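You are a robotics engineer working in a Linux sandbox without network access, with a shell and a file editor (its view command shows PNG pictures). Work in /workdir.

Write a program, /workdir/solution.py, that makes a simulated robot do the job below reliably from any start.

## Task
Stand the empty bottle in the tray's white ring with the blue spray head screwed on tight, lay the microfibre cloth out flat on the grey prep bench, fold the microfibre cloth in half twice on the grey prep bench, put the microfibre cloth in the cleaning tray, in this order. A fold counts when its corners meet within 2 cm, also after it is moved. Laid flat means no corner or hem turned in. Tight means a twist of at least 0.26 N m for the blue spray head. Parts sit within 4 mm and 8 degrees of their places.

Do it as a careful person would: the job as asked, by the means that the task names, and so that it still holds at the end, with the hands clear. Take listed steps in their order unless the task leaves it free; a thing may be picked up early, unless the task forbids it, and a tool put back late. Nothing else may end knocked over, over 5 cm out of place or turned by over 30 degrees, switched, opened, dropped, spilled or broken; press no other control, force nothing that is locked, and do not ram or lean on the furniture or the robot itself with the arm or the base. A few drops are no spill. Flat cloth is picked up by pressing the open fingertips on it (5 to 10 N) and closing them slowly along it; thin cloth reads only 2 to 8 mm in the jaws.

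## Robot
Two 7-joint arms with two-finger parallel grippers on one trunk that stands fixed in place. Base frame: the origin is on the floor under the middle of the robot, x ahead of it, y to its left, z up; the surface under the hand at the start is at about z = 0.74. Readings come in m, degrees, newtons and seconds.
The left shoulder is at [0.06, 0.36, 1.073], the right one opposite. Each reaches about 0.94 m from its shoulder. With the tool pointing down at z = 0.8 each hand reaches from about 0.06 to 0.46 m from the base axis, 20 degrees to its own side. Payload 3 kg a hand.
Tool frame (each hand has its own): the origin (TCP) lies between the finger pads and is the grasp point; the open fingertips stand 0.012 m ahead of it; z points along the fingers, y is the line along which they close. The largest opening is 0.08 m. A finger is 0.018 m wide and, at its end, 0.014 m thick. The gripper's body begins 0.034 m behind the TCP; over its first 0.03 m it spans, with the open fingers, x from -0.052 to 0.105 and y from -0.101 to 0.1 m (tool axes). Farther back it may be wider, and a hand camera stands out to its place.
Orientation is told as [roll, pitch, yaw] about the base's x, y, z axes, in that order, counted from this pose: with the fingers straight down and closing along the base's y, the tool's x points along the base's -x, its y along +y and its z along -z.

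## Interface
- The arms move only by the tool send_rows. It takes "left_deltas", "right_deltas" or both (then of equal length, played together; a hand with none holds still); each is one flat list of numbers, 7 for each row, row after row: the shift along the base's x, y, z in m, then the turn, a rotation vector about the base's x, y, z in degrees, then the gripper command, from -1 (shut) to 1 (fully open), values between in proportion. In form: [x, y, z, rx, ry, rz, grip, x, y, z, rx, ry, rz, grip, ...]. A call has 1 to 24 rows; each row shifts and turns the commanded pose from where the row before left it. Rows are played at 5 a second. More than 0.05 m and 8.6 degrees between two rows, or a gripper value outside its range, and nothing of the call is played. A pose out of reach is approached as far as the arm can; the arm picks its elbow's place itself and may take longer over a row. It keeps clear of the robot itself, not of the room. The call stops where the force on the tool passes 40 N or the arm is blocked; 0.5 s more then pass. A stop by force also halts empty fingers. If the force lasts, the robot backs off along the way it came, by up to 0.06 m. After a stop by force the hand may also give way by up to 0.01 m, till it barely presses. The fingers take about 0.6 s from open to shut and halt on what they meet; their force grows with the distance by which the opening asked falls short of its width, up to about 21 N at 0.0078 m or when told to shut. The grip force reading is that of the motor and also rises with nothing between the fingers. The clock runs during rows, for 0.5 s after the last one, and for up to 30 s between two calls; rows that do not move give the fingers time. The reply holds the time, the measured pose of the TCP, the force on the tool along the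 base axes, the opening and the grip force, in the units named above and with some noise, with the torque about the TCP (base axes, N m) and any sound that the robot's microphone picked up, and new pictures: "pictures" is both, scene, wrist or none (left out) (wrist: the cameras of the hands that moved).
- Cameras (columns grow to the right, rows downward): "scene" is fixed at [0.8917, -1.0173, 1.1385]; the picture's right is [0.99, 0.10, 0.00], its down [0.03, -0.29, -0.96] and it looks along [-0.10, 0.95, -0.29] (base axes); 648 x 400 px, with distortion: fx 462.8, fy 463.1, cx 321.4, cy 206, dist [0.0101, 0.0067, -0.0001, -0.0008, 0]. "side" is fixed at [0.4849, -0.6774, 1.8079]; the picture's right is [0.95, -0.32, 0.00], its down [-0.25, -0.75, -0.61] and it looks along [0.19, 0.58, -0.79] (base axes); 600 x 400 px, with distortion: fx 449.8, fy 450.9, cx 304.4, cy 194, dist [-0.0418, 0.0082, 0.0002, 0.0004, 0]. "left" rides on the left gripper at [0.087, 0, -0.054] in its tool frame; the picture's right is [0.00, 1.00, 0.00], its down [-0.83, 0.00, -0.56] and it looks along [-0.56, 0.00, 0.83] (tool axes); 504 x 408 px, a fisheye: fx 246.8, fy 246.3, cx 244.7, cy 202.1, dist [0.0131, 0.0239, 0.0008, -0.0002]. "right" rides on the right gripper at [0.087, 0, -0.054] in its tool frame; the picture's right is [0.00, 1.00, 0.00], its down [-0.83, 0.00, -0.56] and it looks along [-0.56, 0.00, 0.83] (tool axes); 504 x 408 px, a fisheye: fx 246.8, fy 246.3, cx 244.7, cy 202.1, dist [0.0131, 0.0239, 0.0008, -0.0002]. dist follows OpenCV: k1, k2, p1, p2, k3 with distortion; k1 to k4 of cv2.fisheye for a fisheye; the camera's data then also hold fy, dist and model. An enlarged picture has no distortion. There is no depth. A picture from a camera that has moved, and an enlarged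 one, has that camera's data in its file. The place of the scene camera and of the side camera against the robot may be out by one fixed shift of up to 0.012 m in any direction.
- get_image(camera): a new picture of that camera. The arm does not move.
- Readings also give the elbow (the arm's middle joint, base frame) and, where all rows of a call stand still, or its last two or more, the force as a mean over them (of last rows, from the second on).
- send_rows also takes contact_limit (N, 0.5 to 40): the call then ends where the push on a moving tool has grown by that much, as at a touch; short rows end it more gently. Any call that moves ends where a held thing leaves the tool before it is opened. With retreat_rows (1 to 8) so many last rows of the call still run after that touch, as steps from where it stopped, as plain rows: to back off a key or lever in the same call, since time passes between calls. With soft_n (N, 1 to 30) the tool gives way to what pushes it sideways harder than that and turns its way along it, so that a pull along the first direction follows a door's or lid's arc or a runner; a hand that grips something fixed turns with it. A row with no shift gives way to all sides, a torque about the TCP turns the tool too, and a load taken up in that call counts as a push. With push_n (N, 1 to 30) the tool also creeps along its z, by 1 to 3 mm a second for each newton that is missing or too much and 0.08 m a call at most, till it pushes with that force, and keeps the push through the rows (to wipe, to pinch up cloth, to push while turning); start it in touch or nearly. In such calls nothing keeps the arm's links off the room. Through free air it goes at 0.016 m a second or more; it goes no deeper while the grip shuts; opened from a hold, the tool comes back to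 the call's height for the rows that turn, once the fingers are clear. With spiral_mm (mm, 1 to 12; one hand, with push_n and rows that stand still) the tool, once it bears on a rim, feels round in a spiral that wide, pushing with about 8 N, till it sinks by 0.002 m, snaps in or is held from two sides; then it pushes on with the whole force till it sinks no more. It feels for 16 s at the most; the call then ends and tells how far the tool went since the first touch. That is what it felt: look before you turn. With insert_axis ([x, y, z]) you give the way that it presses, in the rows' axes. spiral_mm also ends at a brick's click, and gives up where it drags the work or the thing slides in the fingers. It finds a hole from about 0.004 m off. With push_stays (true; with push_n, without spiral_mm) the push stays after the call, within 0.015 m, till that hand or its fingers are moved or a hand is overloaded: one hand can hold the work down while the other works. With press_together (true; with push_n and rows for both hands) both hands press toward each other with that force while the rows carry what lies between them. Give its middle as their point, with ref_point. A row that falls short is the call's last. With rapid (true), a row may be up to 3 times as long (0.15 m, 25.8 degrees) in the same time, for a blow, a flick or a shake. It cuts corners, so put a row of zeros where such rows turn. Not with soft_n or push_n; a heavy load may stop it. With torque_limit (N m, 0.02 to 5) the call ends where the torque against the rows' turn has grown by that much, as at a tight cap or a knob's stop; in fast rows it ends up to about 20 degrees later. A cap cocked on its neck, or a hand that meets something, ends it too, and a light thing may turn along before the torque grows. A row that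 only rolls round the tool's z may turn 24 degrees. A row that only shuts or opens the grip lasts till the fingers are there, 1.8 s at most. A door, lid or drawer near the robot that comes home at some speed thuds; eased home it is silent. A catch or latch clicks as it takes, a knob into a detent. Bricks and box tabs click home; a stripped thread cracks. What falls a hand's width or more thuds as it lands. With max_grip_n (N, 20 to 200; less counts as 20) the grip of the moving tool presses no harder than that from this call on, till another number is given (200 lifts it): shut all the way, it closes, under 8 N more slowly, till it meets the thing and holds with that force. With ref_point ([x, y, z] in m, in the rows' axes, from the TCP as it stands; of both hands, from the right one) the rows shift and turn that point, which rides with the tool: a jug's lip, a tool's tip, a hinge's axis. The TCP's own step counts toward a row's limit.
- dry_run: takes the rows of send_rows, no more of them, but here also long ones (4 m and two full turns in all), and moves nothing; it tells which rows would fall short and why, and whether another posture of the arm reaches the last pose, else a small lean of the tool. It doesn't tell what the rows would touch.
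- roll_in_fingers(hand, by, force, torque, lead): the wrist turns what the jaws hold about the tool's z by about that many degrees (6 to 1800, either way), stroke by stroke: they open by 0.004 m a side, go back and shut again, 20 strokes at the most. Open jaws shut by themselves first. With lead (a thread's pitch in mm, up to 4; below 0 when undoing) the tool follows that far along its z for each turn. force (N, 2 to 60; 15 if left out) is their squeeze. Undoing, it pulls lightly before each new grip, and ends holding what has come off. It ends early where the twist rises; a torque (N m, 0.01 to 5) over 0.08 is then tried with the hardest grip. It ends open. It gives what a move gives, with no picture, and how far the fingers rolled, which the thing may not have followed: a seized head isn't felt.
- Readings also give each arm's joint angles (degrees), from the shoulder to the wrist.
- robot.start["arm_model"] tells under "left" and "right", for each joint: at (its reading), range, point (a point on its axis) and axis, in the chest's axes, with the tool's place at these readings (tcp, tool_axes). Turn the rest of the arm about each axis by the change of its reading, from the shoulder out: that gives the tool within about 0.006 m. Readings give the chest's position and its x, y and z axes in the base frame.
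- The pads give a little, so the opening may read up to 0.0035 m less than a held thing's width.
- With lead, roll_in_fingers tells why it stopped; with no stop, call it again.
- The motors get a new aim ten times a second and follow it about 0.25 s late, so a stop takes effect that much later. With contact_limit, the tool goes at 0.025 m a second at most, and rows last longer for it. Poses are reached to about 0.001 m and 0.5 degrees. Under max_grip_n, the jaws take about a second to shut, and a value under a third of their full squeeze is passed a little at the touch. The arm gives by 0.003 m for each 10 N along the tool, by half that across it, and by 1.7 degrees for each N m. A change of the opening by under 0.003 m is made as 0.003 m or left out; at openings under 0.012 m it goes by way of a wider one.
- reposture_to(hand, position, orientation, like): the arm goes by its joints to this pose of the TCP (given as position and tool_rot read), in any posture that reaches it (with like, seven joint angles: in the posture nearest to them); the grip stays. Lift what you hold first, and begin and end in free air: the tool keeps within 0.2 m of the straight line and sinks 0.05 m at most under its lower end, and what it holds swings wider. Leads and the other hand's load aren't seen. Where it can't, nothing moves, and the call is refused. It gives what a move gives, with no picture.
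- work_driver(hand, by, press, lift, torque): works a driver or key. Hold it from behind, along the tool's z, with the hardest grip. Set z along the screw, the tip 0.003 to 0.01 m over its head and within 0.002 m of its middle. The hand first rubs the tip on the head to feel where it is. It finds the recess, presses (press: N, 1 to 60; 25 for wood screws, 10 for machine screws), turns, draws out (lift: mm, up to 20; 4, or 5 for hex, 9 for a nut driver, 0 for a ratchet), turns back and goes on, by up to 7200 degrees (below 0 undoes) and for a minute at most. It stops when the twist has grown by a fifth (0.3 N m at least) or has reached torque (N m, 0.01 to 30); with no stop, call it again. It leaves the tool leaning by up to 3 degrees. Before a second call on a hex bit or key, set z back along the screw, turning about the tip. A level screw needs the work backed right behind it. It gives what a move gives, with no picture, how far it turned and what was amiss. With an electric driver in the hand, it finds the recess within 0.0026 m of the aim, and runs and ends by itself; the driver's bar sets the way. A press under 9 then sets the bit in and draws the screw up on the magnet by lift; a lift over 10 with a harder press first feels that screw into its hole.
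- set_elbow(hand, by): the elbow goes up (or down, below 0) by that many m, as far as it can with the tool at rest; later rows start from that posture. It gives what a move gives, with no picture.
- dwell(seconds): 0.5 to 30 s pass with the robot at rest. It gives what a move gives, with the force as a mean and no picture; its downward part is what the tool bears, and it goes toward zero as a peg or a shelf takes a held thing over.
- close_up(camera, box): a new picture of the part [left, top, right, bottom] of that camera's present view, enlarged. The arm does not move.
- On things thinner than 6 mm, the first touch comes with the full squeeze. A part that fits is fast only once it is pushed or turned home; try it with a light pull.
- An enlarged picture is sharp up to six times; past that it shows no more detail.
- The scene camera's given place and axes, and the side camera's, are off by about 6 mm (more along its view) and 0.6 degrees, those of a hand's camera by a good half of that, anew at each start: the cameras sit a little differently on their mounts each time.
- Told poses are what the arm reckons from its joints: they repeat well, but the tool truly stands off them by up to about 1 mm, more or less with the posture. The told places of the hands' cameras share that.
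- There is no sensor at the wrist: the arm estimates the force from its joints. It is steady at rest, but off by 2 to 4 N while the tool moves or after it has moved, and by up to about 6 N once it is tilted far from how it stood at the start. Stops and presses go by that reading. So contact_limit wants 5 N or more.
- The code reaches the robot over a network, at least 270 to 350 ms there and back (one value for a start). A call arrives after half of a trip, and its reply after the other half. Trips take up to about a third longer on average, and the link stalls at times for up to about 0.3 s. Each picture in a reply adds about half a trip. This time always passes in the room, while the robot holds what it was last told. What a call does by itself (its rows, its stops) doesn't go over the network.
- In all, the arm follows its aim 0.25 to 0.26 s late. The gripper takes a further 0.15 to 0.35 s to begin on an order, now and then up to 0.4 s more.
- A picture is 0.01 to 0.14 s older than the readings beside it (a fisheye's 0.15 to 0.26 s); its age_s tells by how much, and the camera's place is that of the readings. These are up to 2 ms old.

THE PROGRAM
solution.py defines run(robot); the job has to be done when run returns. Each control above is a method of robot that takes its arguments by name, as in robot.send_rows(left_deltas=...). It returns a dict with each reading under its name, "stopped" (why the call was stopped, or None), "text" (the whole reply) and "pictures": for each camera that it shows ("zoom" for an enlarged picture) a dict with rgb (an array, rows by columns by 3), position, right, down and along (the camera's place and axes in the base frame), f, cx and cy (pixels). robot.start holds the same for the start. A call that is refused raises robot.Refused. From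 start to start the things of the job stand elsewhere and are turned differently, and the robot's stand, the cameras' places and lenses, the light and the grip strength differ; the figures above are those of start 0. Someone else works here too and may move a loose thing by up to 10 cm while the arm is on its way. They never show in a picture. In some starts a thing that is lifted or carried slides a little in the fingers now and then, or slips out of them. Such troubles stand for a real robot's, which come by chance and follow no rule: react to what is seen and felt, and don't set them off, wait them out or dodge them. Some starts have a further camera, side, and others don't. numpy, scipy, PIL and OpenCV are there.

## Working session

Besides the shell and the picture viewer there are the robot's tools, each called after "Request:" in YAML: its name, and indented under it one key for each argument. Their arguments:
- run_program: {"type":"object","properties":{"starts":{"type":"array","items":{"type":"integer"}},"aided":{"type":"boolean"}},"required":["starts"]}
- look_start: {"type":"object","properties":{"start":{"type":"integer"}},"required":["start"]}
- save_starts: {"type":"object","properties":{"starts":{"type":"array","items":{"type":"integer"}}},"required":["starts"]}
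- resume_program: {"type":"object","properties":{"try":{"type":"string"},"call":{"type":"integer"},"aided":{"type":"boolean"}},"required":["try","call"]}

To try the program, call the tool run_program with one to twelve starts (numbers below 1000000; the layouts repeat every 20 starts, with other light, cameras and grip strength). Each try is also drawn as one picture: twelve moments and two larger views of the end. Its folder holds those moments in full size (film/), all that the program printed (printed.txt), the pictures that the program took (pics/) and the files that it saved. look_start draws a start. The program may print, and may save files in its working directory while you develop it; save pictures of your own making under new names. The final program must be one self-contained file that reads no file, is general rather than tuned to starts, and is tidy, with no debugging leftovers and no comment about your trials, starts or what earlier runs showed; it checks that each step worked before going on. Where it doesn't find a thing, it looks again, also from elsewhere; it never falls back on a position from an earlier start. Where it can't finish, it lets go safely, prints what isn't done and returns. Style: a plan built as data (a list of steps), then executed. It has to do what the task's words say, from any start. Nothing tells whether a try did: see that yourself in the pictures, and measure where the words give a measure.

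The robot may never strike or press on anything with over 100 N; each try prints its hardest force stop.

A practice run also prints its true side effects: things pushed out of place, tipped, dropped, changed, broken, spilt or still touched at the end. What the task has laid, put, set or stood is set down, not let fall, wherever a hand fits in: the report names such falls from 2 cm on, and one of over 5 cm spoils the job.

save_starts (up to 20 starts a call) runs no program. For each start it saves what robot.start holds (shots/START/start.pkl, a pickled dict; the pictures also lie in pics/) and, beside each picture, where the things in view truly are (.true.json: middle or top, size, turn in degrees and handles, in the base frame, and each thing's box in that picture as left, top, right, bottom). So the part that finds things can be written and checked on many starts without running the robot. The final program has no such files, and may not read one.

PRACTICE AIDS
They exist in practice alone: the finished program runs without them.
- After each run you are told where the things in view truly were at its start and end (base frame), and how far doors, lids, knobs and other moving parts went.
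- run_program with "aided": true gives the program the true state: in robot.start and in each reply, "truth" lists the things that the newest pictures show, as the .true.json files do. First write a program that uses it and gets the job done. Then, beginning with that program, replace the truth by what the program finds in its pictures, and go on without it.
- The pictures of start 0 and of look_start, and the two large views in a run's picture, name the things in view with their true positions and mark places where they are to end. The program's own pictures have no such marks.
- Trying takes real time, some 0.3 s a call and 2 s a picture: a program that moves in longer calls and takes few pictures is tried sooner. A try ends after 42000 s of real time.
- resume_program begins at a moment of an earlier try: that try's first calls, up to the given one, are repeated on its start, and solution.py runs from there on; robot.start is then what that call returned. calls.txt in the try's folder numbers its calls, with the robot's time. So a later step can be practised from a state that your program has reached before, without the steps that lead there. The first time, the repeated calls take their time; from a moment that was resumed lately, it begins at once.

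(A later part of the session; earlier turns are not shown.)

```bash
cd /workdir; cat src/a_geom.py src/b_see.py
```

```text
"""Screws the spray head on the bottle, stands it in the tray's ring, then flattens, folds and stows the cloth.

Lengths are in metres and angles in degrees, in the robot's base frame.
"""
from collections import namedtuple
from contextlib import suppress
from itertools import product

import cv2
import numpy as np
from scipy.optimize import least_squares
from scipy.spatial.transform import Rotation

HANDS = ('left', 'right')
SHOULDER = {'left': np.array([0.06, 0.36]), 'right': np.array([0.06, -0.36])}
OWN_SIDE = {'left': np.array([0.0, 1.0]), 'right': np.array([0.0, -1.0])}
CAMERA_ON_TOOL = np.array([0.087, 0.0, -0.054])
UP = np.array([0.0, 0.0, 1.0])
BENCH = 0.74


class Trouble(Exception):
    """A step did not go as it should."""


# ---------------------------------------------------------------- geometry

def turned(vector):
    """The rotation matrix of a rotation vector."""
    return Rotation.from_rotvec(np.asarray(vector, float), degrees=True).as_matrix()


def tool_frame(roll=0.0, pitch=0.0, yaw=0.0):
    """The tool's axes as columns, for angles as the robot tells them."""
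    return Rotation.from_euler('xyz', [roll, pitch, yaw], degrees=True).as_matrix() @ np.diag([-1.0, 1.0, -1.0])


def pointing_down(yaw):
    return tool_frame(yaw=yaw)


def frame_from(z_axis, x_axis):
    z_axis = unit(z_axis)
    x_axis = unit(x_axis - z_axis * (z_axis @ x_axis))
    return np.stack([x_axis, np.cross(z_axis, x_axis), z_axis], 1)


def unit(vector):
    vector = np.asarray(vector, float)
    return vector / np.linalg.norm(vector)


def distance(a, b):
    return float(np.linalg.norm(np.asarray(a) - b))


def bearing(vector):
    return float(np.degrees(np.arctan2(vector[1], vector[0])))


def heading(angle):
    return np.array([np.cos(np.radians(angle)), np.sin(np.radians(angle))])


def leftward(vector):
    return np.array([-vector[1], vector[0]])


def at(xy, z):
    return np.array([xy[0], xy[1], z])


def nearest_turn(angle, near, period=360.0):
    """The angle, shifted by whole periods to lie nearest to another."""
    return near + (angle - near + period / 2) % period - period / 2


def circle(radius, z, count=48):
    angles = np.linspace(0, 2 * np.pi, count, endpoint=False)
    return np.stack([radius * np.cos(angles), radius * np.sin(angles), np.full(count, z)], 1)


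# ---------------------------------------------------------------- cameras

class Picture:
    """A picture with the place of its camera; the rows of `axes` are its right, down and along."""

    def __init__(self, camera, data):
        self.camera = camera
        self.rgb = without_cast(data['rgb'])
        self.told_position = self.position = np.array(data['position'], float)
        self.told_axes = self.axes = np.array([data['right'], data['down'], data['along']], float)
        self.focal = np.array([data['f'], data.get('fy', data['f'])])
        self.centre = np.array([data['cx'], data['cy']])
        self.fisheye = data.get('model') == 'fisheye'
        self.dist = np.zeros(5) if data.get('dist') is None else np.array(data['dist'], float)

    def remount(self, error):
        """Allows for a camera that sits off its told place by a shift and a turn in its own axes."""
        self.position = self.told_position + error[:3] @ self.told_axes
        self.axes = turned(error[3:]).T @ self.told_axes
        return self

    def _stretch(self, squared):
        """By how much the lens scales a radius (for a fisheye, an angle) whose square is given."""
        k = self.dist
        if self.fisheye:
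            return 1 + squared * (k[0] + squared * (k[1] + squared * (k[2] + squared * k[3])))
        return 1 + squared * (k[0] + squared * (k[1] + squared * k[4]))

    def pixels(self, points):
        local = (np.asarray(points, float) - self.position) @ self.axes.T
        radius = np.linalg.norm(local[..., :2], axis=-1, keepdims=True) + 1e-12
        depth = local[..., 2:]
        spread = np.arctan2(radius, depth) if self.fisheye else radius / np.maximum(depth, 1e-3)
        return local[..., :2] / radius * spread * self._stretch(spread ** 2) * self.focal + self.centre

    def rays(self, pixels):
        flat = (np.asarray(pixels, float) - self.centre) / self.focal
        radius = np.linalg.norm(flat, axis=-1, keepdims=True) + 1e-12
        spread = radius
        for _ in range(12):
            spread = radius / self._stretch(spread ** 2)
        angle = spread if self.fisheye else np.arctan(spread)
        return np.concatenate([flat / radius * np.sin(angle), np.cos(angle)], -1) @ self.axes

    def on_level(self, pixels, z):
        """Where the rays through these pixels come down to the height z."""
        rays = self.rays(pixels)
        return self.position[:2] + rays[..., :2] * (z - self.position[2]) / np.minimum(rays[..., 2:], -1e-3)

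    def shows(self, points):
        pixels = self.pixels(points)
        return np.all((pixels > 2) & (pixels < np.array(self.rgb.shape[1::-1]) - 3), axis=-1)

    def colours(self, pixels):
        pixels = pixels.astype(np.float32)
        return cv2.remap(self.rgb, pixels[..., 0], pixels[..., 1], cv2.INTER_LINEAR)

    def pixel_size(self, point):
        return distance(point, self.position) / self.focal[0]

    def box_round(self, pixels):
        low, high = pixels.min(0), pixels.max(0)
        half = 0.6 * (high - low).max() + 6
        size = np.array(self.rgb.shape[1::-1])
        return [int(v) for v in (*np.maximum((low + high) / 2 - half, 0), *np.minimum((low + high) / 2 + half, size))]


class Chart:
    """A picture redrawn as seen from above at one height: rows run along x, columns along y."""

    def __init__(self, picture, low, high, z, cell):
        self.low, self.cell = np.array(low, float), cell
        x, y = np.meshgrid(np.arange(low[0], high[0], cell), np.arange(low[1], high[1], cell), indexing='ij')
        points = np.stack([x, y, np.full_like(x, z)], -1)
        pixels = picture.pixels(points)
        self.rgb = picture.colours(pixels)
        self.seen = picture.shows(points)
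        if picture.fisheye:
            self.seen &= clear_of_hand(picture, pixels)

    def places(self, pixels):
        return self.low + np.asarray(pixels, float)[..., ::-1] * self.cell


def clear_of_hand(picture, pixels):
    """Whether these pixels of a hand's fisheye lie inside its image circle and off the open fingers and palm."""
    across, down = np.moveaxis((pixels - picture.centre) / picture.focal, -1, 0)
    return (np.hypot(across, down) < 1.1) & (down < np.where(np.abs(across) < 0.33, 0.55, 0.23))


def without_cast(rgb):
    """The picture, smoothed a little and balanced so that its greyish parts are neutral."""
    rgb = cv2.GaussianBlur(rgb.astype(np.float32), (0, 0), 0.8)
    low, high = rgb.min(-1), rgb.max(-1)
    greyish = rgb[(low > 0.6 * high) & (low > 40) & (high < 245)]
    if len(greyish) < 100:
        return rgb
    return rgb / np.median(greyish / greyish.mean(1, keepdims=True), axis=0)


def yellowness(rgb):
    return (rgb[..., 1] - rgb[..., 2]) / (rgb[..., 1] + rgb[..., 2] + 10)


def yellow(rgb):
    return yellowness(rgb) > 0.3


def deep_yellow(rgb):
    return yellowness(rgb) > 0.72


def pale_yellow(rgb):
    """The label's colour, which is less deep than the cloth's, away from the cloth's blurred edges."""
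    cloth = cv2.morphologyEx(deep_yellow(rgb).astype(np.uint8), cv2.MORPH_OPEN, np.ones((5, 5)))
    return yellow(rgb) & (cv2.dilate(cloth, np.ones((11, 11))) == 0)


def lightness(rgb):
    return np.log(rgb.mean(-1) + 10)


def blue(rgb):
    return (rgb[..., 2] - rgb[..., 0]) / (rgb[..., 2] + rgb[..., 0] + 20) > 0.14


def joined_blue(rgb):
    """As `blue`, for a close-up, with the strips of glare between the head's parts filled in."""
    return cv2.morphologyEx(cv2.medianBlur(blue(rgb).astype(np.uint8), 5), cv2.MORPH_CLOSE, np.ones((15, 15)))


def blobs(mask, least_area, least_width=3):
    """The outlines of a mask's patches, largest first."""
    brush = cv2.getStructuringElement(cv2.MORPH_ELLIPSE, (least_width | 1,) * 2)
    mask = cv2.morphologyEx(mask.astype(np.uint8), cv2.MORPH_OPEN, brush)
    outlines, _ = cv2.findContours(mask, cv2.RETR_EXTERNAL, cv2.CHAIN_APPROX_NONE)
    outlines = sorted(outlines, key=cv2.contourArea, reverse=True)
    return [o[:, 0].astype(np.float32) for o in outlines if cv2.contourArea(o) >= least_area]


# ---------------------------------------------------------------- the things and how they look

STAND_TOP, STAND_RADIUS = 0.892, 0.012
TRAY_HALF, TRAY_RIM = np.array([0.15, 0.11]), 0.766
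RING_TOP, RING_RADIUS, RING_WALL = 0.764, 0.0262, 0.0036
# The bottle's own origin is under its foot; these are heights over it.
LABEL_LOW, LABEL_HIGH, LABEL_RADIUS, BOTTLE_HEIGHT = 0.0595, 0.0937, 0.023, 0.165
# The head's own origin is the point of its axis by which it is gripped, and its x points along the nozzle.
HEAD_IN_STAND, HEAD_ON_NECK, HEAD_SCREWED = 0.920, 0.937, 0.932
HEAD_LYING, LYING_LEAN = 0.751, 97
TUBE_LENGTH, NOZZLE_X, NOZZLE_RADIUS = 0.165, 0.033, 0.0074
HEAD_SIDE = np.array([[-26.0, 6.5, -3.2], [-25.3, 8.4, -3.3], [-19.6, 7.0, 7.8], [-15.8, 8.9, 10.1],
                      [-10.3, 8.8, 12.3], [24.1, 8.8, 12.7], [25.8, 6.1, 12.7], [25.4, 8.1, 4.1]]) / 1000
HEAD_HULL = np.concatenate([HEAD_SIDE, HEAD_SIDE * [1, -1, 1], circle(0.014, -0.0397), circle(0.014, -0.0197)])
CLOTH_LENGTH, CLOTH_WIDTH, FOLDED_TOP = 0.333, 0.254, 0.755
DIRECTIONS = circle(1.0, 0.0, 36)[:, :2]

# What one picture shows of a thing: the pixels of its outline or rim.
Sighting = namedtuple('Sighting', 'picture pixels')
Tray = namedtuple('Tray', 'middle along score')
# A corner of an outline, with its angle close to the point and farther from it.
Tip = namedtuple('Tip', 'place outward angle wide_angle')


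class Mount:
    """What is known of how a hand's camera sits off its told place."""

    def __init__(self):
        self.error = np.zeros(6)
        self.spread = np.diag([0.0022, 0.0022, 0.006, 0.25, 0.25, 0.25])


def pose_frame(pose):
    """A pose is a place, a lean about x and y, and a yaw."""
    return turned([pose[3], pose[4], 0]) @ turned([0, 0, pose[5]])


def fit_pose(sightings, misfit, guess, spread, mount=None):
    """The pose that explains the sightings best, and the typical misfit left. A mount is refined along with it."""
    guess, spread = np.asarray(guess, float), np.asarray(spread, float)

    def misfits(x):
        if mount:
            for sighting in sightings:
                sighting.picture.remount(mount.error + mount.spread @ x[6:])
        return np.concatenate([misfit(sighting, guess + spread * x[:6]) for sighting in sightings])

    def residuals(x, tolerance):
        scaled = misfits(x) / tolerance
        return np.concatenate([np.sign(scaled) * np.sqrt(np.log1p(scaled ** 2)), x])

    x = np.zeros(12 if mount else 6)
    for tolerance in (0.003, 0.0005):
        result = least_squares(residuals, x, args=(tolerance,), max_nfev=30)
        x = result.x
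    left_over = float(np.percentile(np.abs(misfits(x)), 80))
    if mount and left_over < 0.0006:
        doubt = np.linalg.inv(result.jac.T @ result.jac)[6:, 6:] + 0.01 * np.eye(6)
        mount.error, mount.spread = mount.error + mount.spread @ x[6:], mount.spread @ np.linalg.cholesky(doubt)
    return guess + spread * x[:6], left_over


def outline_misfit(sighting, points, directions=DIRECTIONS):
    """By how much the picture of these points stands out beyond the outline seen, in each direction."""
    picture = sighting.picture
    gaps = (picture.pixels(points) @ directions.T).max(0) - (sighting.pixels @ directions.T).max(0) - 0.5
    return gaps * picture.pixel_size(points.mean(0))


def head_misfit(sighting, pose):
    """The parts of the collar that lie behind the white nozzle and trigger are left out."""
    frame = pose_frame(pose)
    sights = (sighting.picture.position - pose[:3]) @ frame - HEAD_HULL
    crossing = HEAD_HULL + sights * (NOZZLE_X - HEAD_HULL[:, :1]) / np.maximum(sights[:, :1], 1e-6)
    hidden = (HEAD_HULL[:, 2] < -0.01) & (np.abs(crossing[:, 1]) < NOZZLE_RADIUS) & (crossing[:, 2] < 0.014)
    return outline_misfit(sighting, HEAD_HULL[~hidden] @ frame.T + pose[:3])


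def label_misfit(sighting, pose):
    """Only the label's lower edge and sides count: its upper edge runs out into the clear wall."""
    picture, frame = sighting.picture, pose_frame(pose)
    eye = (picture.position - pose[:3]) @ frame
    half = np.arccos(min(LABEL_RADIUS / np.linalg.norm(eye[:2]), 0.9))
    angles = np.arctan2(eye[1], eye[0]) + np.linspace(-half, half, 31)
    arc = LABEL_RADIUS * np.stack([np.cos(angles), np.sin(angles), 0 * angles], 1)
    points = np.concatenate([arc + LABEL_LOW * UP, arc + LABEL_HIGH * UP]) @ frame.T + pose[:3]
    down = bearing(picture.pixels(points[15]) - picture.pixels(points[46]))
    return outline_misfit(sighting, points, np.stack([heading(down + turn) for turn in range(-85, 86, 10)]))


def ring_misfit(sighting, pose):
    return np.linalg.norm(sighting.picture.on_level(sighting.pixels, pose[2]) - pose[:2], axis=1) - RING_RADIUS


def fit_head(sightings, guess, height_doubt, lean_doubt, mount=None):
    """The pose of the standing head near this guess, whichever way it is turned."""
    fits = [fit_pose([sighting], head_misfit, [*guess[:5], yaw], [0.02, 0.02, max(height_doubt, 0.004), 0, 0, 60])
            for sighting in sightings for yaw in (0, 90, 180, 270)]
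    yaw = min(fits, key=lambda fit: fit[1])[0][5]
    middle = np.mean([pose[:2] for pose, _ in fits if abs(nearest_turn(pose[5] - yaw, 0)) < 15], axis=0)
    doubts = [0.02, 0.02, height_doubt, lean_doubt, lean_doubt, 20]
    return min((fit_pose(sightings, head_misfit, [*middle, *guess[2:5], yaw + turn], doubts, mount)
                for turn in ((0, 90, 180, 270) if lean_doubt else (0,))), key=lambda fit: fit[1])


def fit_lying_head(near, sighting):
    """The pose of the head that has fallen on one of its flat sides."""
    def lying(pose):
        return np.array([*pose[:3], *(pose[3] * heading(pose[5])), pose[5]])

    fits = [fit_pose([sighting], lambda seen, pose: head_misfit(seen, lying(pose)),
                     [*near[:2], HEAD_LYING, lean, 0, yaw], [0.02, 0.02, 0.002, 0, 0, 40])
            for lean in (LYING_LEAN, -LYING_LEAN) for yaw in range(0, 360, 60)]
    pose, left_over = min(fits, key=lambda fit: fit[1])
    if left_over > 0.002:
        raise Trouble('the spray head does not lie on its side')
    return lying(pose)


def patches(picture, colour, z, smallest, largest):
    """The patches of a colour whose breadth at the height z is within these bounds, as (place, outline)."""
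    found = []
    for outline in blobs(colour(picture.rgb), 12):
        place = at(picture.on_level(outline.mean(0), z), z)
        breadth = np.sqrt(cv2.contourArea(outline)) * picture.pixel_size(place)
        if smallest < breadth < largest:
            found.append((place, outline))
    return found


def heads_in(picture, *heights):
    return [patch for z in heights for patch in patches(picture, blue, z - 0.005, 0.018, 0.055)]


def labels_in(picture, z=BENCH + (LABEL_LOW + LABEL_HIGH) / 2, colour=pale_yellow):
    """As `patches`, with each place moved from the label's face to the bottle's axis."""
    return [(place + 0.017 * at(unit((place - picture.position)[:2]), 0), outline)
            for place, outline in patches(picture, colour, z, 0.016, 0.05)]


def agreed_place(pictures, find):
    """The place over the bench at which most pictures, two at least, show the thing."""
    found = [[place for place, _ in find(picture)] for picture in pictures]

    def votes(place):
        return sum(any(np.linalg.norm(np.cross(unit(other - picture.position), place - picture.position)) < 0.025
                       for other in others) for picture, others in zip(pictures, found))

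    ranked = [(votes(place), -distance(place, picture.position), tuple(place))
              for picture, places in zip(pictures, found) if picture.fisheye
              for place in places if 0.25 < place[0] < 1.0 and -0.5 < place[1] < 0.8]
    return np.array(max(ranked)[2]) if ranked and max(ranked)[0] >= 2 else None


def bench_edge_in(picture):
    """The x of the bench's near edge: the last long step from a darker grey to a lighter one."""
    chart = Chart(picture, [0.1, picture.position[1] - 0.35], [0.5, picture.position[1] + 0.2], BENCH, 0.002)
    light = lightness(chart.rgb)
    steps = np.median(np.where(chart.seen[4:] & chart.seen[:-4], light[4:] - light[:-4], 0), axis=1)
    rows = np.flatnonzero(steps > 0.14)
    return chart.places([0, rows[-1]])[0] if len(rows) else None


def tray_in(picture):
    """The tray, as the best match of its dark rim against the lighter bench."""
    chart = Chart(picture, [0.1, 0.0], [0.95, 0.9], TRAY_RIM, 0.003)
    light = lightness(chart.rgb)
    light[~chart.seen] = np.median(light[chart.seen])
    offsets = np.stack(np.mgrid[-70:71, -70:71], -1) * chart.cell
    over_bench = (chart.seen & (np.arange(len(light))[:, None] * chart.cell + chart.low[0] > 0.3)).astype(np.uint8)
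    matches = []
    for yaw in range(-90, 90, 3):
        along = heading(yaw)
        outside = (np.abs(offsets @ np.stack([along, leftward(along)], 1)) - TRAY_HALF).max(-1)
        bench, rim = (outside > 0.002) & (outside < 0.012), (outside < -0.002) & (outside > -0.012)
        _, score, _, pixel = cv2.minMaxLoc(cv2.filter2D(light, -1, bench / bench.sum() - rim / rim.sum()), over_bench)
        matches.append((score, pixel, yaw))
    score, pixel, yaw = max(matches)
    return Tray(chart.places(pixel), heading(yaw), score) if score > 0.7 else None


def ring_in(picture, near, within):
    """The middle of a light ring on a dark ground."""
    chart = Chart(picture, near - within, near + within, RING_TOP, 0.001)
    light = np.where(chart.seen, lightness(chart.rgb), 0).astype(np.float32)
    ridge = cv2.dilate(light, np.ones((3, 3)))

    def moved(image, offset):
        return np.roll(image, tuple(-np.round(offset / chart.cell).astype(int)), (0, 1))

    score = np.mean([np.clip(moved(ridge, way * RING_RADIUS)
                             - np.maximum(moved(light, way * 0.017), moved(light, way * 0.035)), -1, 1)
                     for way in DIRECTIONS[::2]], axis=0)
    _, best, _, pixel = cv2.minMaxLoc(cv2.GaussianBlur(score, (0, 0), 1.0))
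    return chart.places(pixel) if best > 0.3 else None


def ring_rim(picture, middle):
    """Pixels along the middle of the ring's top face, found between its two edges."""
    radii = np.arange(RING_RADIUS - 0.006, RING_RADIUS + 0.006, 0.0001)
    pixels = picture.pixels(at(middle, RING_TOP) + circle(1.0, 0.0, 36)[:, None] * radii[None, :, None])
    slope = np.gradient(cv2.GaussianBlur(picture.colours(pixels).mean(-1), (9, 1), 0), axis=1)
    wall = round(RING_WALL / 0.0001)
    return pixels[np.arange(36), (slope[:, :-wall] - slope[:, wall:]).argmax(1) + wall // 2]


class Cloth:
    """The cloth's outline on the bench, with a point to about each millimetre."""

    def __init__(self, outline, whole):
        self.outline, self.whole = outline, whole
        self.spread = cv2.contourArea(outline.astype(np.float32)) / (CLOTH_LENGTH * CLOTH_WIDTH)
        box = cv2.boxPoints(cv2.minAreaRect((1000 * outline).astype(np.float32))) / 1000
        self.middle = box.mean(0)
        box = box[np.argsort([bearing(corner - self.middle) for corner in box])]
        first = int(np.argmin([(box[i] + box[i - 1])[0] for i in range(4)]))
        # The corners of the enclosing rectangle: near left, near right, far left, far right.
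        self.box = box[[first - 1, first, first - 2, first - 3]]
        self.depth, self.breadth = distance(self.box[0], self.box[2]), distance(self.box[0], self.box[1])
        self.away, self.across = unit(self.box[2] - self.box[0]), unit(self.box[0] - self.box[1])
        self.corners = np.array([self.farthest(unit(sign_x * self.away + sign_y * self.across))
                                 for sign_x, sign_y in ((-1, 1), (-1, -1), (1, 1), (1, -1))])
        self.tips = self._tips()

    def farthest(self, way):
        reach = self.outline @ way
        return self.outline[reach > reach.max() - 0.0007].mean(0)

    def reach(self, near, outward):
        """By how much the outline stands out beyond this place, which is close to an edge."""
        out, along = ((self.outline - near) @ np.stack([outward, leftward(outward)], 1)).T
        edge = out[(np.abs(out) < 0.035) & (np.abs(along) < 0.01)]
        if not len(edge):
            raise Trouble('the cloth is not where it was')
        return np.percentile(edge, 60)

    def corner_of(self, hold):
        """Where the edge of a hold, taken at the hold itself, meets the next edge."""
        along = -unit(hold.offset)
        return (hold.tip + hold.outward * self.reach(hold.tip + hold.offset, hold.outward)
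                + along * self.reach(hold.tip - 0.018 * hold.outward, along))

    def tip_near(self, place, within):
        tip = min(self.tips, key=lambda tip: distance(tip.place, place), default=None)
        return tip if tip and distance(tip.place, place) < within else None

    def _bends(self, arm):
        """At each point of the outline, the middle line and the angle of the chords to the points this far along it."""
        before, after = (np.roll(self.outline, shift, 0) - self.outline for shift in (arm, -arm))
        before, after = (way / (np.linalg.norm(way, axis=1, keepdims=True) + 1e-9) for way in (before, after))
        return before + after, np.degrees(np.arccos(np.clip((before * after).sum(1), -1, 1)))

    def _tips(self):
        (inwards, angles), (_, wide_angles) = self._bends(22), self._bends(40)
        tips, outline = [], self.outline.astype(np.float32)
        for i in np.argsort(angles)[:np.count_nonzero(angles < 150)]:
            place, inward = self.outline[i], unit(inwards[i])
            if (all(distance(place, tip.place) > 0.02 for tip in tips)
                    and cv2.pointPolygonTest(outline, tuple(place + 0.005 * inward), False) > 0):
                tips.append(Tip(place, -inward, angles[i], wide_angles[i]))
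        return tips


def cloth_in(picture, near, within, z=BENCH + 0.003):
    """The largest deep yellow patch round this place."""
    chart = Chart(picture, near - within, near + within, z, 0.001)
    deep = deep_yellow(chart.rgb) & chart.seen
    hidden = cv2.dilate((~chart.seen).astype(np.uint8), np.ones((5, 5)), borderType=cv2.BORDER_CONSTANT, borderValue=1)
    for outline in blobs(yellow(chart.rgb) & chart.seen, 1500):
        inside = cv2.fillPoly(np.zeros(deep.shape, np.uint8), [outline.astype(np.int32)], 1) > 0
        if deep[inside].mean() > 0.3:
            return Cloth(chart.places(outline), whole=not hidden[inside].any())
    return None


def top_edge(picture, near, outward):
    """A place on the edge of the uppermost layer, and its direction: the innermost light hem that ends in a step down."""
    cell, choices = 0.00025, []
    offsets = np.arange(-0.04, 0.012, cell)

    def band(image, start, end):
        return np.mean([np.roll(image, -shift, 1) for shift in range(round(start / cell), round(end / cell))], axis=0)

    for slant in range(-16, 17):
        way = heading(bearing(outward) + 90 + slant)
        places = near + offsets[:, None] * outward + np.arange(-0.01, 0.01, cell)[:, None, None] * way
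        rgb = picture.colours(picture.pixels(np.insert(places, 2, FOLDED_TOP, -1)))
        light = lightness(rgb[..., :2])
        hem = np.clip(band(light, -0.00275, -0.0005) - band(light, -0.006, -0.00375), -0.1, 0.12).mean(0)
        step = np.clip(band(light, -0.002, -0.0005) - band(light, 0, 0.001), -0.1, 0.12).mean(0)
        beyond = 1 - yellow(rgb).mean(0)
        found = (offsets > -0.034) & ((hem > 0.04) & (step > 0.05) | (beyond > 0.5))
        if found.any():
            i = found.argmax() + np.argmax((hem + step)[found.argmax():][:6])
            choices.append((offsets[i], hem[i] + step[i], way))
    if not choices:
        raise Trouble('the cloth is not where it was')
    innermost = min(offset for offset, _, _ in choices)
    offset, _, way = max((choice for choice in choices if choice[0] < innermost + 0.0025), key=lambda choice: choice[1])
    return near + offset * outward, way


def corner_gap(picture, near, away, outward):
    """How far apart the corners of the layers lie at this place: those in the outline and that of the uppermost layer."""
    chart = Chart(picture, near - 0.045, near + 0.045, FOLDED_TOP, 0.0005)
    outlines = blobs(yellow(chart.rgb) & chart.seen, 2000)
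    if not outlines:
        raise Trouble('the cloth is not where it was')
    outline = chart.places(outlines[0])
    tips = [outline[np.argmax(outline @ way)] for way in (away + 0.3 * outward, outward + 0.3 * away)]
    corner = away * (tips[0] @ away) + outward * (tips[1] @ outward)
    side, side_way = top_edge(picture, corner - 0.028 * away, outward)
    front, front_way = top_edge(picture, side + 0.028 * away - 0.015 * outward, away)
    tips.append(side + side_way * ((front - side) @ leftward(front_way)) / (side_way @ leftward(front_way)))
    return max(distance(one, other) for one in tips for other in tips)
```

```bash
cd /workdir; cat src/c_body.py
```

```text
# ---------------------------------------------------------------- the robot

# A waypoint of one hand; what is None stays as it is. `step` is the longest shift of a row on the way to it.
To = namedtuple('To', 'place frame opening rows step ramp', defaults=(None, None, None, 1, None, False))
# An upright obstacle.
Post = namedtuple('Post', 'place radius top')
OPEN, SHUT = 0.08, 0.0
WRIST_BEHIND_TOOL, TIPS_AHEAD = 0.21, 0.012
CRUISE = 1.0
# A wall shelf hangs over the back of the bench, this far behind its near edge.
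SHELF_FROM_EDGE, SHELF_UNDERSIDE = 0.455, 1.385
OUT_OF_REACH, HANDS_MEET = 'a pose is out of reach', 'the hands would meet'
# Points on the underside of a hand in its own axes: fingers, palm, the box on its back, camera and flange.
HAND_BULK = np.array([(0, y, z) for y, z in ((0, 0.012), (0.025, 0.012), (0.05, 0.005), (0.065, -0.02))]
                     + [(x, y, -0.036) for x in (-0.018, 0.018) for y in (0.02, 0.04, 0.06, 0.08, 0.1)]
                     + [(x, 0.015, -0.048) for x in (-0.052, -0.035, 0.04, 0.06, 0.08, 0.1, 0.112)]
                     + [(x, y, -0.11) for x, y in ((-0.05, 0.0), (-0.035, 0.035), (0.035, 0.035))])
HAND_BULK = np.concatenate([HAND_BULK, HAND_BULK * [1, -1, 1]])
# The hand and the wrist behind it as balls: middles in the hand's axes, and radii.
HAND_BALLS = np.array([(*point, 0.008) for point in HAND_BULK] + [(0, 0, -z, 0.075) for z in (0.19, 0.25, 0.31)])


def wait(rows):
    return To(rows=rows)


def grip_command(opening):
    return float(np.clip(2 * opening / OPEN - 1, -1, 1))


class Body:
    """Moves the hands through waypoints, takes pictures and keeps the newest readings."""

    def __init__(self, robot):
        self.robot = robot
        self.readings = dict(robot.start)
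        self.cameras = list(robot.start['pictures'])
        self.mounts = {hand: Mount() for hand in HANDS}
        self.openings = {hand: self.width(hand) for hand in HANDS}
        self.aims = {}
        self.posts = {}
        self.shelf = np.inf

    def place(self, hand):
        return np.array(self.readings[hand + '_position'])

    def frame(self, hand):
        return tool_frame(*self.readings[hand + '_tool_rot'])

    def tips(self, hand):
        return self.place(hand) + TIPS_AHEAD * self.frame(hand)[:, 2]

    def yaw(self, hand):
        return yaw_of(hand, *self.aim(hand))

    def width(self, hand):
        return self.readings[hand + '_width']

    def aim(self, hand):
        return self.aims.get(hand) or (self.place(hand), self.frame(hand))

    def is_at(self, hand, goal):
        place, frame = self.aim(hand)
        return (distance(place, goal.place) < 0.001 and np.allclose(frame, goal.frame, atol=0.01)
                and goal.opening in (None, self.openings[hand]))

    def clearance(self, place, frame, *more_posts):
        """The gap between a hand in this pose and the nearest post."""
        points = HAND_BULK @ frame.T + place
        return min((np.hypot(np.maximum(np.linalg.norm(points[:, :2] - post.place, axis=1) - post.radius, 0),
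                             np.maximum(points[:, 2] - post.top, 0)).min()
                    for post in (*self.posts.values(), *more_posts)), default=1.0)

    def track(self, hand, rows):
        """The poses that a hand goes through in these rows, from the present one on."""
        poses = [self.aim(hand)]
        for row in np.repeat(np.reshape(rows, (-1, 7)), 3, axis=0) / 3:
            poses.append((poses[-1][0] + row[:3], turned(row[3:6]) @ poses[-1][1]))
        return poses

    def passes_posts(self, hand, rows):
        gaps = [self.clearance(*pose) for pose in self.track(hand, rows)]
        return min(gaps) >= min(0.008, gaps[0] - 0.001)

    def keeps_apart(self, rows):
        """Whether two hands that work side by side stay clear of each other."""
        still = np.zeros_like(next(iter(rows.values())))
        pairs = zip(*(self.track(hand, rows.get(hand, still)) for hand in HANDS))
        gaps = [room_between(*pair) if max(frame[2, 2] for _, frame in pair) < -0.7 else 1.0 for pair in pairs]
        return min(gaps) >= min(0.02, gaps[0] - 0.002)

    def raise_elbow(self, hand):
        """Brings an elbow that has swung aside, where it may be in the other arm's way, back over its arm."""
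        wrist = self.place(hand) - WRIST_BEHIND_TOOL * self.frame(hand)[:, 2]
        aside = (self.readings[hand + '_elbow'][:2] - SHOULDER[hand]) @ leftward(unit(wrist[:2] - SHOULDER[hand]))
        if abs(aside) > 0.1:
            with suppress(self.robot.Refused):
                self.readings.update(self.robot.set_elbow(hand=hand, by=0.25))

    def travel(self, **goals):
        """Brings hands through free air to their goals, or near them where an arm gets no farther."""
        def go(hands):
            routes = {hand: self._route(hand, goals[hand]) for hand in hands if not self.is_at(hand, goals[hand])}
            return self.move(step=0.05, turn=15, may_stop=True, **routes) if routes else None

        goals = {hand: self.clear_of_shelf(goal) for hand, goal in goals.items()}
        stops = {go(goals)}
        for _ in range(3):
            if not stops & {OUT_OF_REACH, HANDS_MEET}:
                break
            stops = set()
            for hand in sorted(goals, key=lambda hand: -abs(goals[hand].place[1])):
                self.raise_elbow(hand)
                stops.add(stop := go([hand]))
                if stop == OUT_OF_REACH:
                    offset = goals[hand].place[:2] - SHOULDER[hand]
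                    easier = at(unit(offset), 0) * 0.02 * np.sign(0.5 - np.linalg.norm(offset))
                    goals[hand] = goals[hand]._replace(place=goals[hand].place + easier)
        if stops != {None}:
            raise Trouble(max(filter(None, stops)))

    def clear_of_shelf(self, goal):
        """The waypoint, drawn back if the wrist would reach the shelf there."""
        top = goal.place - 0.39 * goal.frame[:, 2]
        excess = max(top[0] + 0.05 - self.shelf, 0) * (top[2] + 0.015 > SHELF_UNDERSIDE)
        return goal._replace(place=goal.place - [excess, 0, 0])

    def _route(self, hand, goal):
        """Up, across and down, over the posts if need be."""
        def above(place, frame, level):
            raised = at(place, max(level, place[2]))
            return self.clear_of_shelf(To(within_reach(hand, raised, frame), frame)).place if level > place[2] + 0.05 else raised

        here, frame = self.aim(hand)
        for floor in (0.0, CRUISE):
            level = max(here[2], goal.place[2], floor)
            route = [To(above(here, frame, min(level, CRUISE + 0.03))), goal._replace(place=above(goal.place, goal.frame, level)),
                     To(goal.place), wait(1)]
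            if self.passes_posts(hand, self._rows({hand: route}, 0.05, 15)[0][hand]):
                break
        return route

    def picture(self, camera, box=None):
        if box is None:
            reply = self.robot.get_image(camera=camera)
        else:
            reply = self.robot.close_up(camera=camera, box=box)
        self.readings.update(reply)
        picture = Picture(camera, reply['pictures'][camera if box is None else 'zoom'])
        return picture.remount(self.mounts[camera].error) if camera in self.mounts else picture

    def move(self, step=0.045, turn=12.0, may_stop=False, left=None, right=None, **options):
        """Plays both hands' waypoints in time with each other. Returns why the robot stopped early, if it did."""
        paths = {hand: [path] if isinstance(path, To) else path
                 for hand, path in zip(HANDS, (left, right)) if path}
        rows, ends = self._rows(paths, step, turn)
        if not all(self.passes_posts(hand, rows[hand]) for hand in rows):
            raise Trouble('a hand would strike the stand or the bottle')
        if not self.keeps_apart(rows):
            if may_stop:
                return HANDS_MEET
            raise Trouble(HANDS_MEET)
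        if 'push_n' not in options and any(np.linalg.norm(row[:3]) > 0.0499 or np.linalg.norm(row[3:6]) > 8.55
                                           for hand in rows for row in rows[hand]):
            options['rapid'] = True
        for first in range(0, max(map(len, rows.values())), 24):
            part = {hand: rows[hand][first:first + 24] for hand in rows}
            deltas = {hand + '_deltas': np.ravel(part[hand]).tolist() for hand in part}
            reply = self.robot.send_rows(**deltas, **options)
            self.readings.update(reply)
            self.openings.update({hand: (part[hand][-1][6] + 1) * OPEN / 2 for hand in part})
            stop = reply['stopped'] or (OUT_OF_REACH if 'out of reach' in reply['text'] else None)
            if stop:
                self.aims.clear()
                if may_stop:
                    return stop
                raise Trouble(stop)
        for hand in paths:
            self.aims[hand] = None if 'push_n' in options else ends[hand]
        return None

    def _rows(self, paths, step, turn):
        state = {hand: (*self.aim(hand), grip_command(self.openings[hand])) for hand in paths}
        rows = {hand: [] for hand in paths}
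        for index in range(max(map(len, paths.values()))):
            legs, count = {}, 1
            for hand, path in paths.items():
                goal = path[index] if index < len(path) else To()
                place, frame, grip = state[hand]
                state[hand] = (place if goal.place is None else np.asarray(goal.place, float),
                               frame if goal.frame is None else goal.frame,
                               grip if goal.opening is None else grip_command(goal.opening))
                shift = state[hand][0] - place
                swing = swing_between(hand, (place, frame), state[hand][:2])
                count = max(count, goal.rows, int(np.ceil(np.linalg.norm(shift) / (goal.step or step) - 1e-6)),
                            int(np.ceil(np.linalg.norm(swing) / turn - 1e-6)))
                legs[hand] = (np.concatenate([shift, swing]), grip if goal.ramp else state[hand][2], state[hand][2])
            for hand, (change, grip_before, grip_after) in legs.items():
                grips = np.linspace(grip_before, grip_after, count + 1)[1:]
                rows[hand] += [[*(change / count), grip] for grip in grips]
        return rows, {hand: state[hand][:2] for hand in paths}


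def room_between(*poses):
    """The gap between two hands in these poses."""
    first, second = (HAND_BALLS[:, :3] @ frame.T + place for place, frame in poses)
    return (np.linalg.norm(first[:, None] - second, axis=-1) - HAND_BALLS[:, 3] - HAND_BALLS[:, 3:]).min()


def middle_yaw(hand, place):
    """The yaw at which the wrist can turn about 135 degrees either way."""
    return bearing(place[:2] - SHOULDER[hand]) + (45 if hand == 'right' else -45)


def yaw_of(hand, place, frame):
    """A hand's turn about the vertical, counted round the middle of its wrist's range."""
    return nearest_turn(bearing(-frame[:2, 0]), middle_yaw(hand, place))


def swing_between(hand, start, end):
    """The rotation vector from one pose to another, by the way round that the wrist can go."""
    swing = Rotation.from_matrix(end[1] @ start[1].T).as_rotvec(degrees=True)
    both_down = max(start[1][2, 2], end[1][2, 2]) < -0.5
    if both_down and abs(swing[2]) > 60 and swing[2] * (yaw_of(hand, *end) - yaw_of(hand, *start)) < 0:
        swing -= 360 * unit(swing)
    return swing


def yaw_closing_along(hand, place, axis):
    """The handier of the two yaws at which the fingers close along this axis."""
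    return nearest_turn(bearing(axis) + 90, middle_yaw(hand, place) + (-23 if hand == 'right' else 23), 180)


def beyond_reach(hand, wrist):
    """By how much a place of the wrist lies too far from its shoulder (below 0: too near), and in which direction."""
    offset = wrist[:2] - SHOULDER[hand]
    radius, longest = np.linalg.norm(offset), np.sqrt(0.69 ** 2 - (wrist[2] - 1.073) ** 2) + 0.085
    return max(radius - longest, 0) - max(0.34 - radius, 0), offset / radius


def leaning(hand, place, yaw, **details):
    """A waypoint with the tool pointing down, or leaning as much as it must to get there."""
    excess, way = beyond_reach(hand, place + WRIST_BEHIND_TOOL * UP)
    lean = np.degrees(np.arcsin(np.clip(excess / 0.17, -0.55, 0.55)))
    return To(place, turned(at(-leftward(way), 0) * lean) @ pointing_down(yaw), **details)


def tilted(goal, toward, angle):
    """The waypoint with the wrist swung about the fingertips in a level direction."""
    frame = turned(at(leftward(toward), 0) * angle) @ goal.frame
    return goal._replace(place=goal.place + TIPS_AHEAD * (goal.frame - frame)[:, 2], frame=frame)


def within_reach(hand, place, frame):
    excess, way = beyond_reach(hand, place - WRIST_BEHIND_TOOL * frame[:, 2])
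    return place - at(way, 0) * excess


def overlooking(hand, spot, height, yaw):
    """A waypoint that puts the hand's camera over this spot, or as near to that as the arm reaches."""
    frame = tool_frame(0, 17, yaw)
    return To(within_reach(hand, at(spot, BENCH + height) - frame @ CAMERA_ON_TOOL, frame), frame, OPEN)
```

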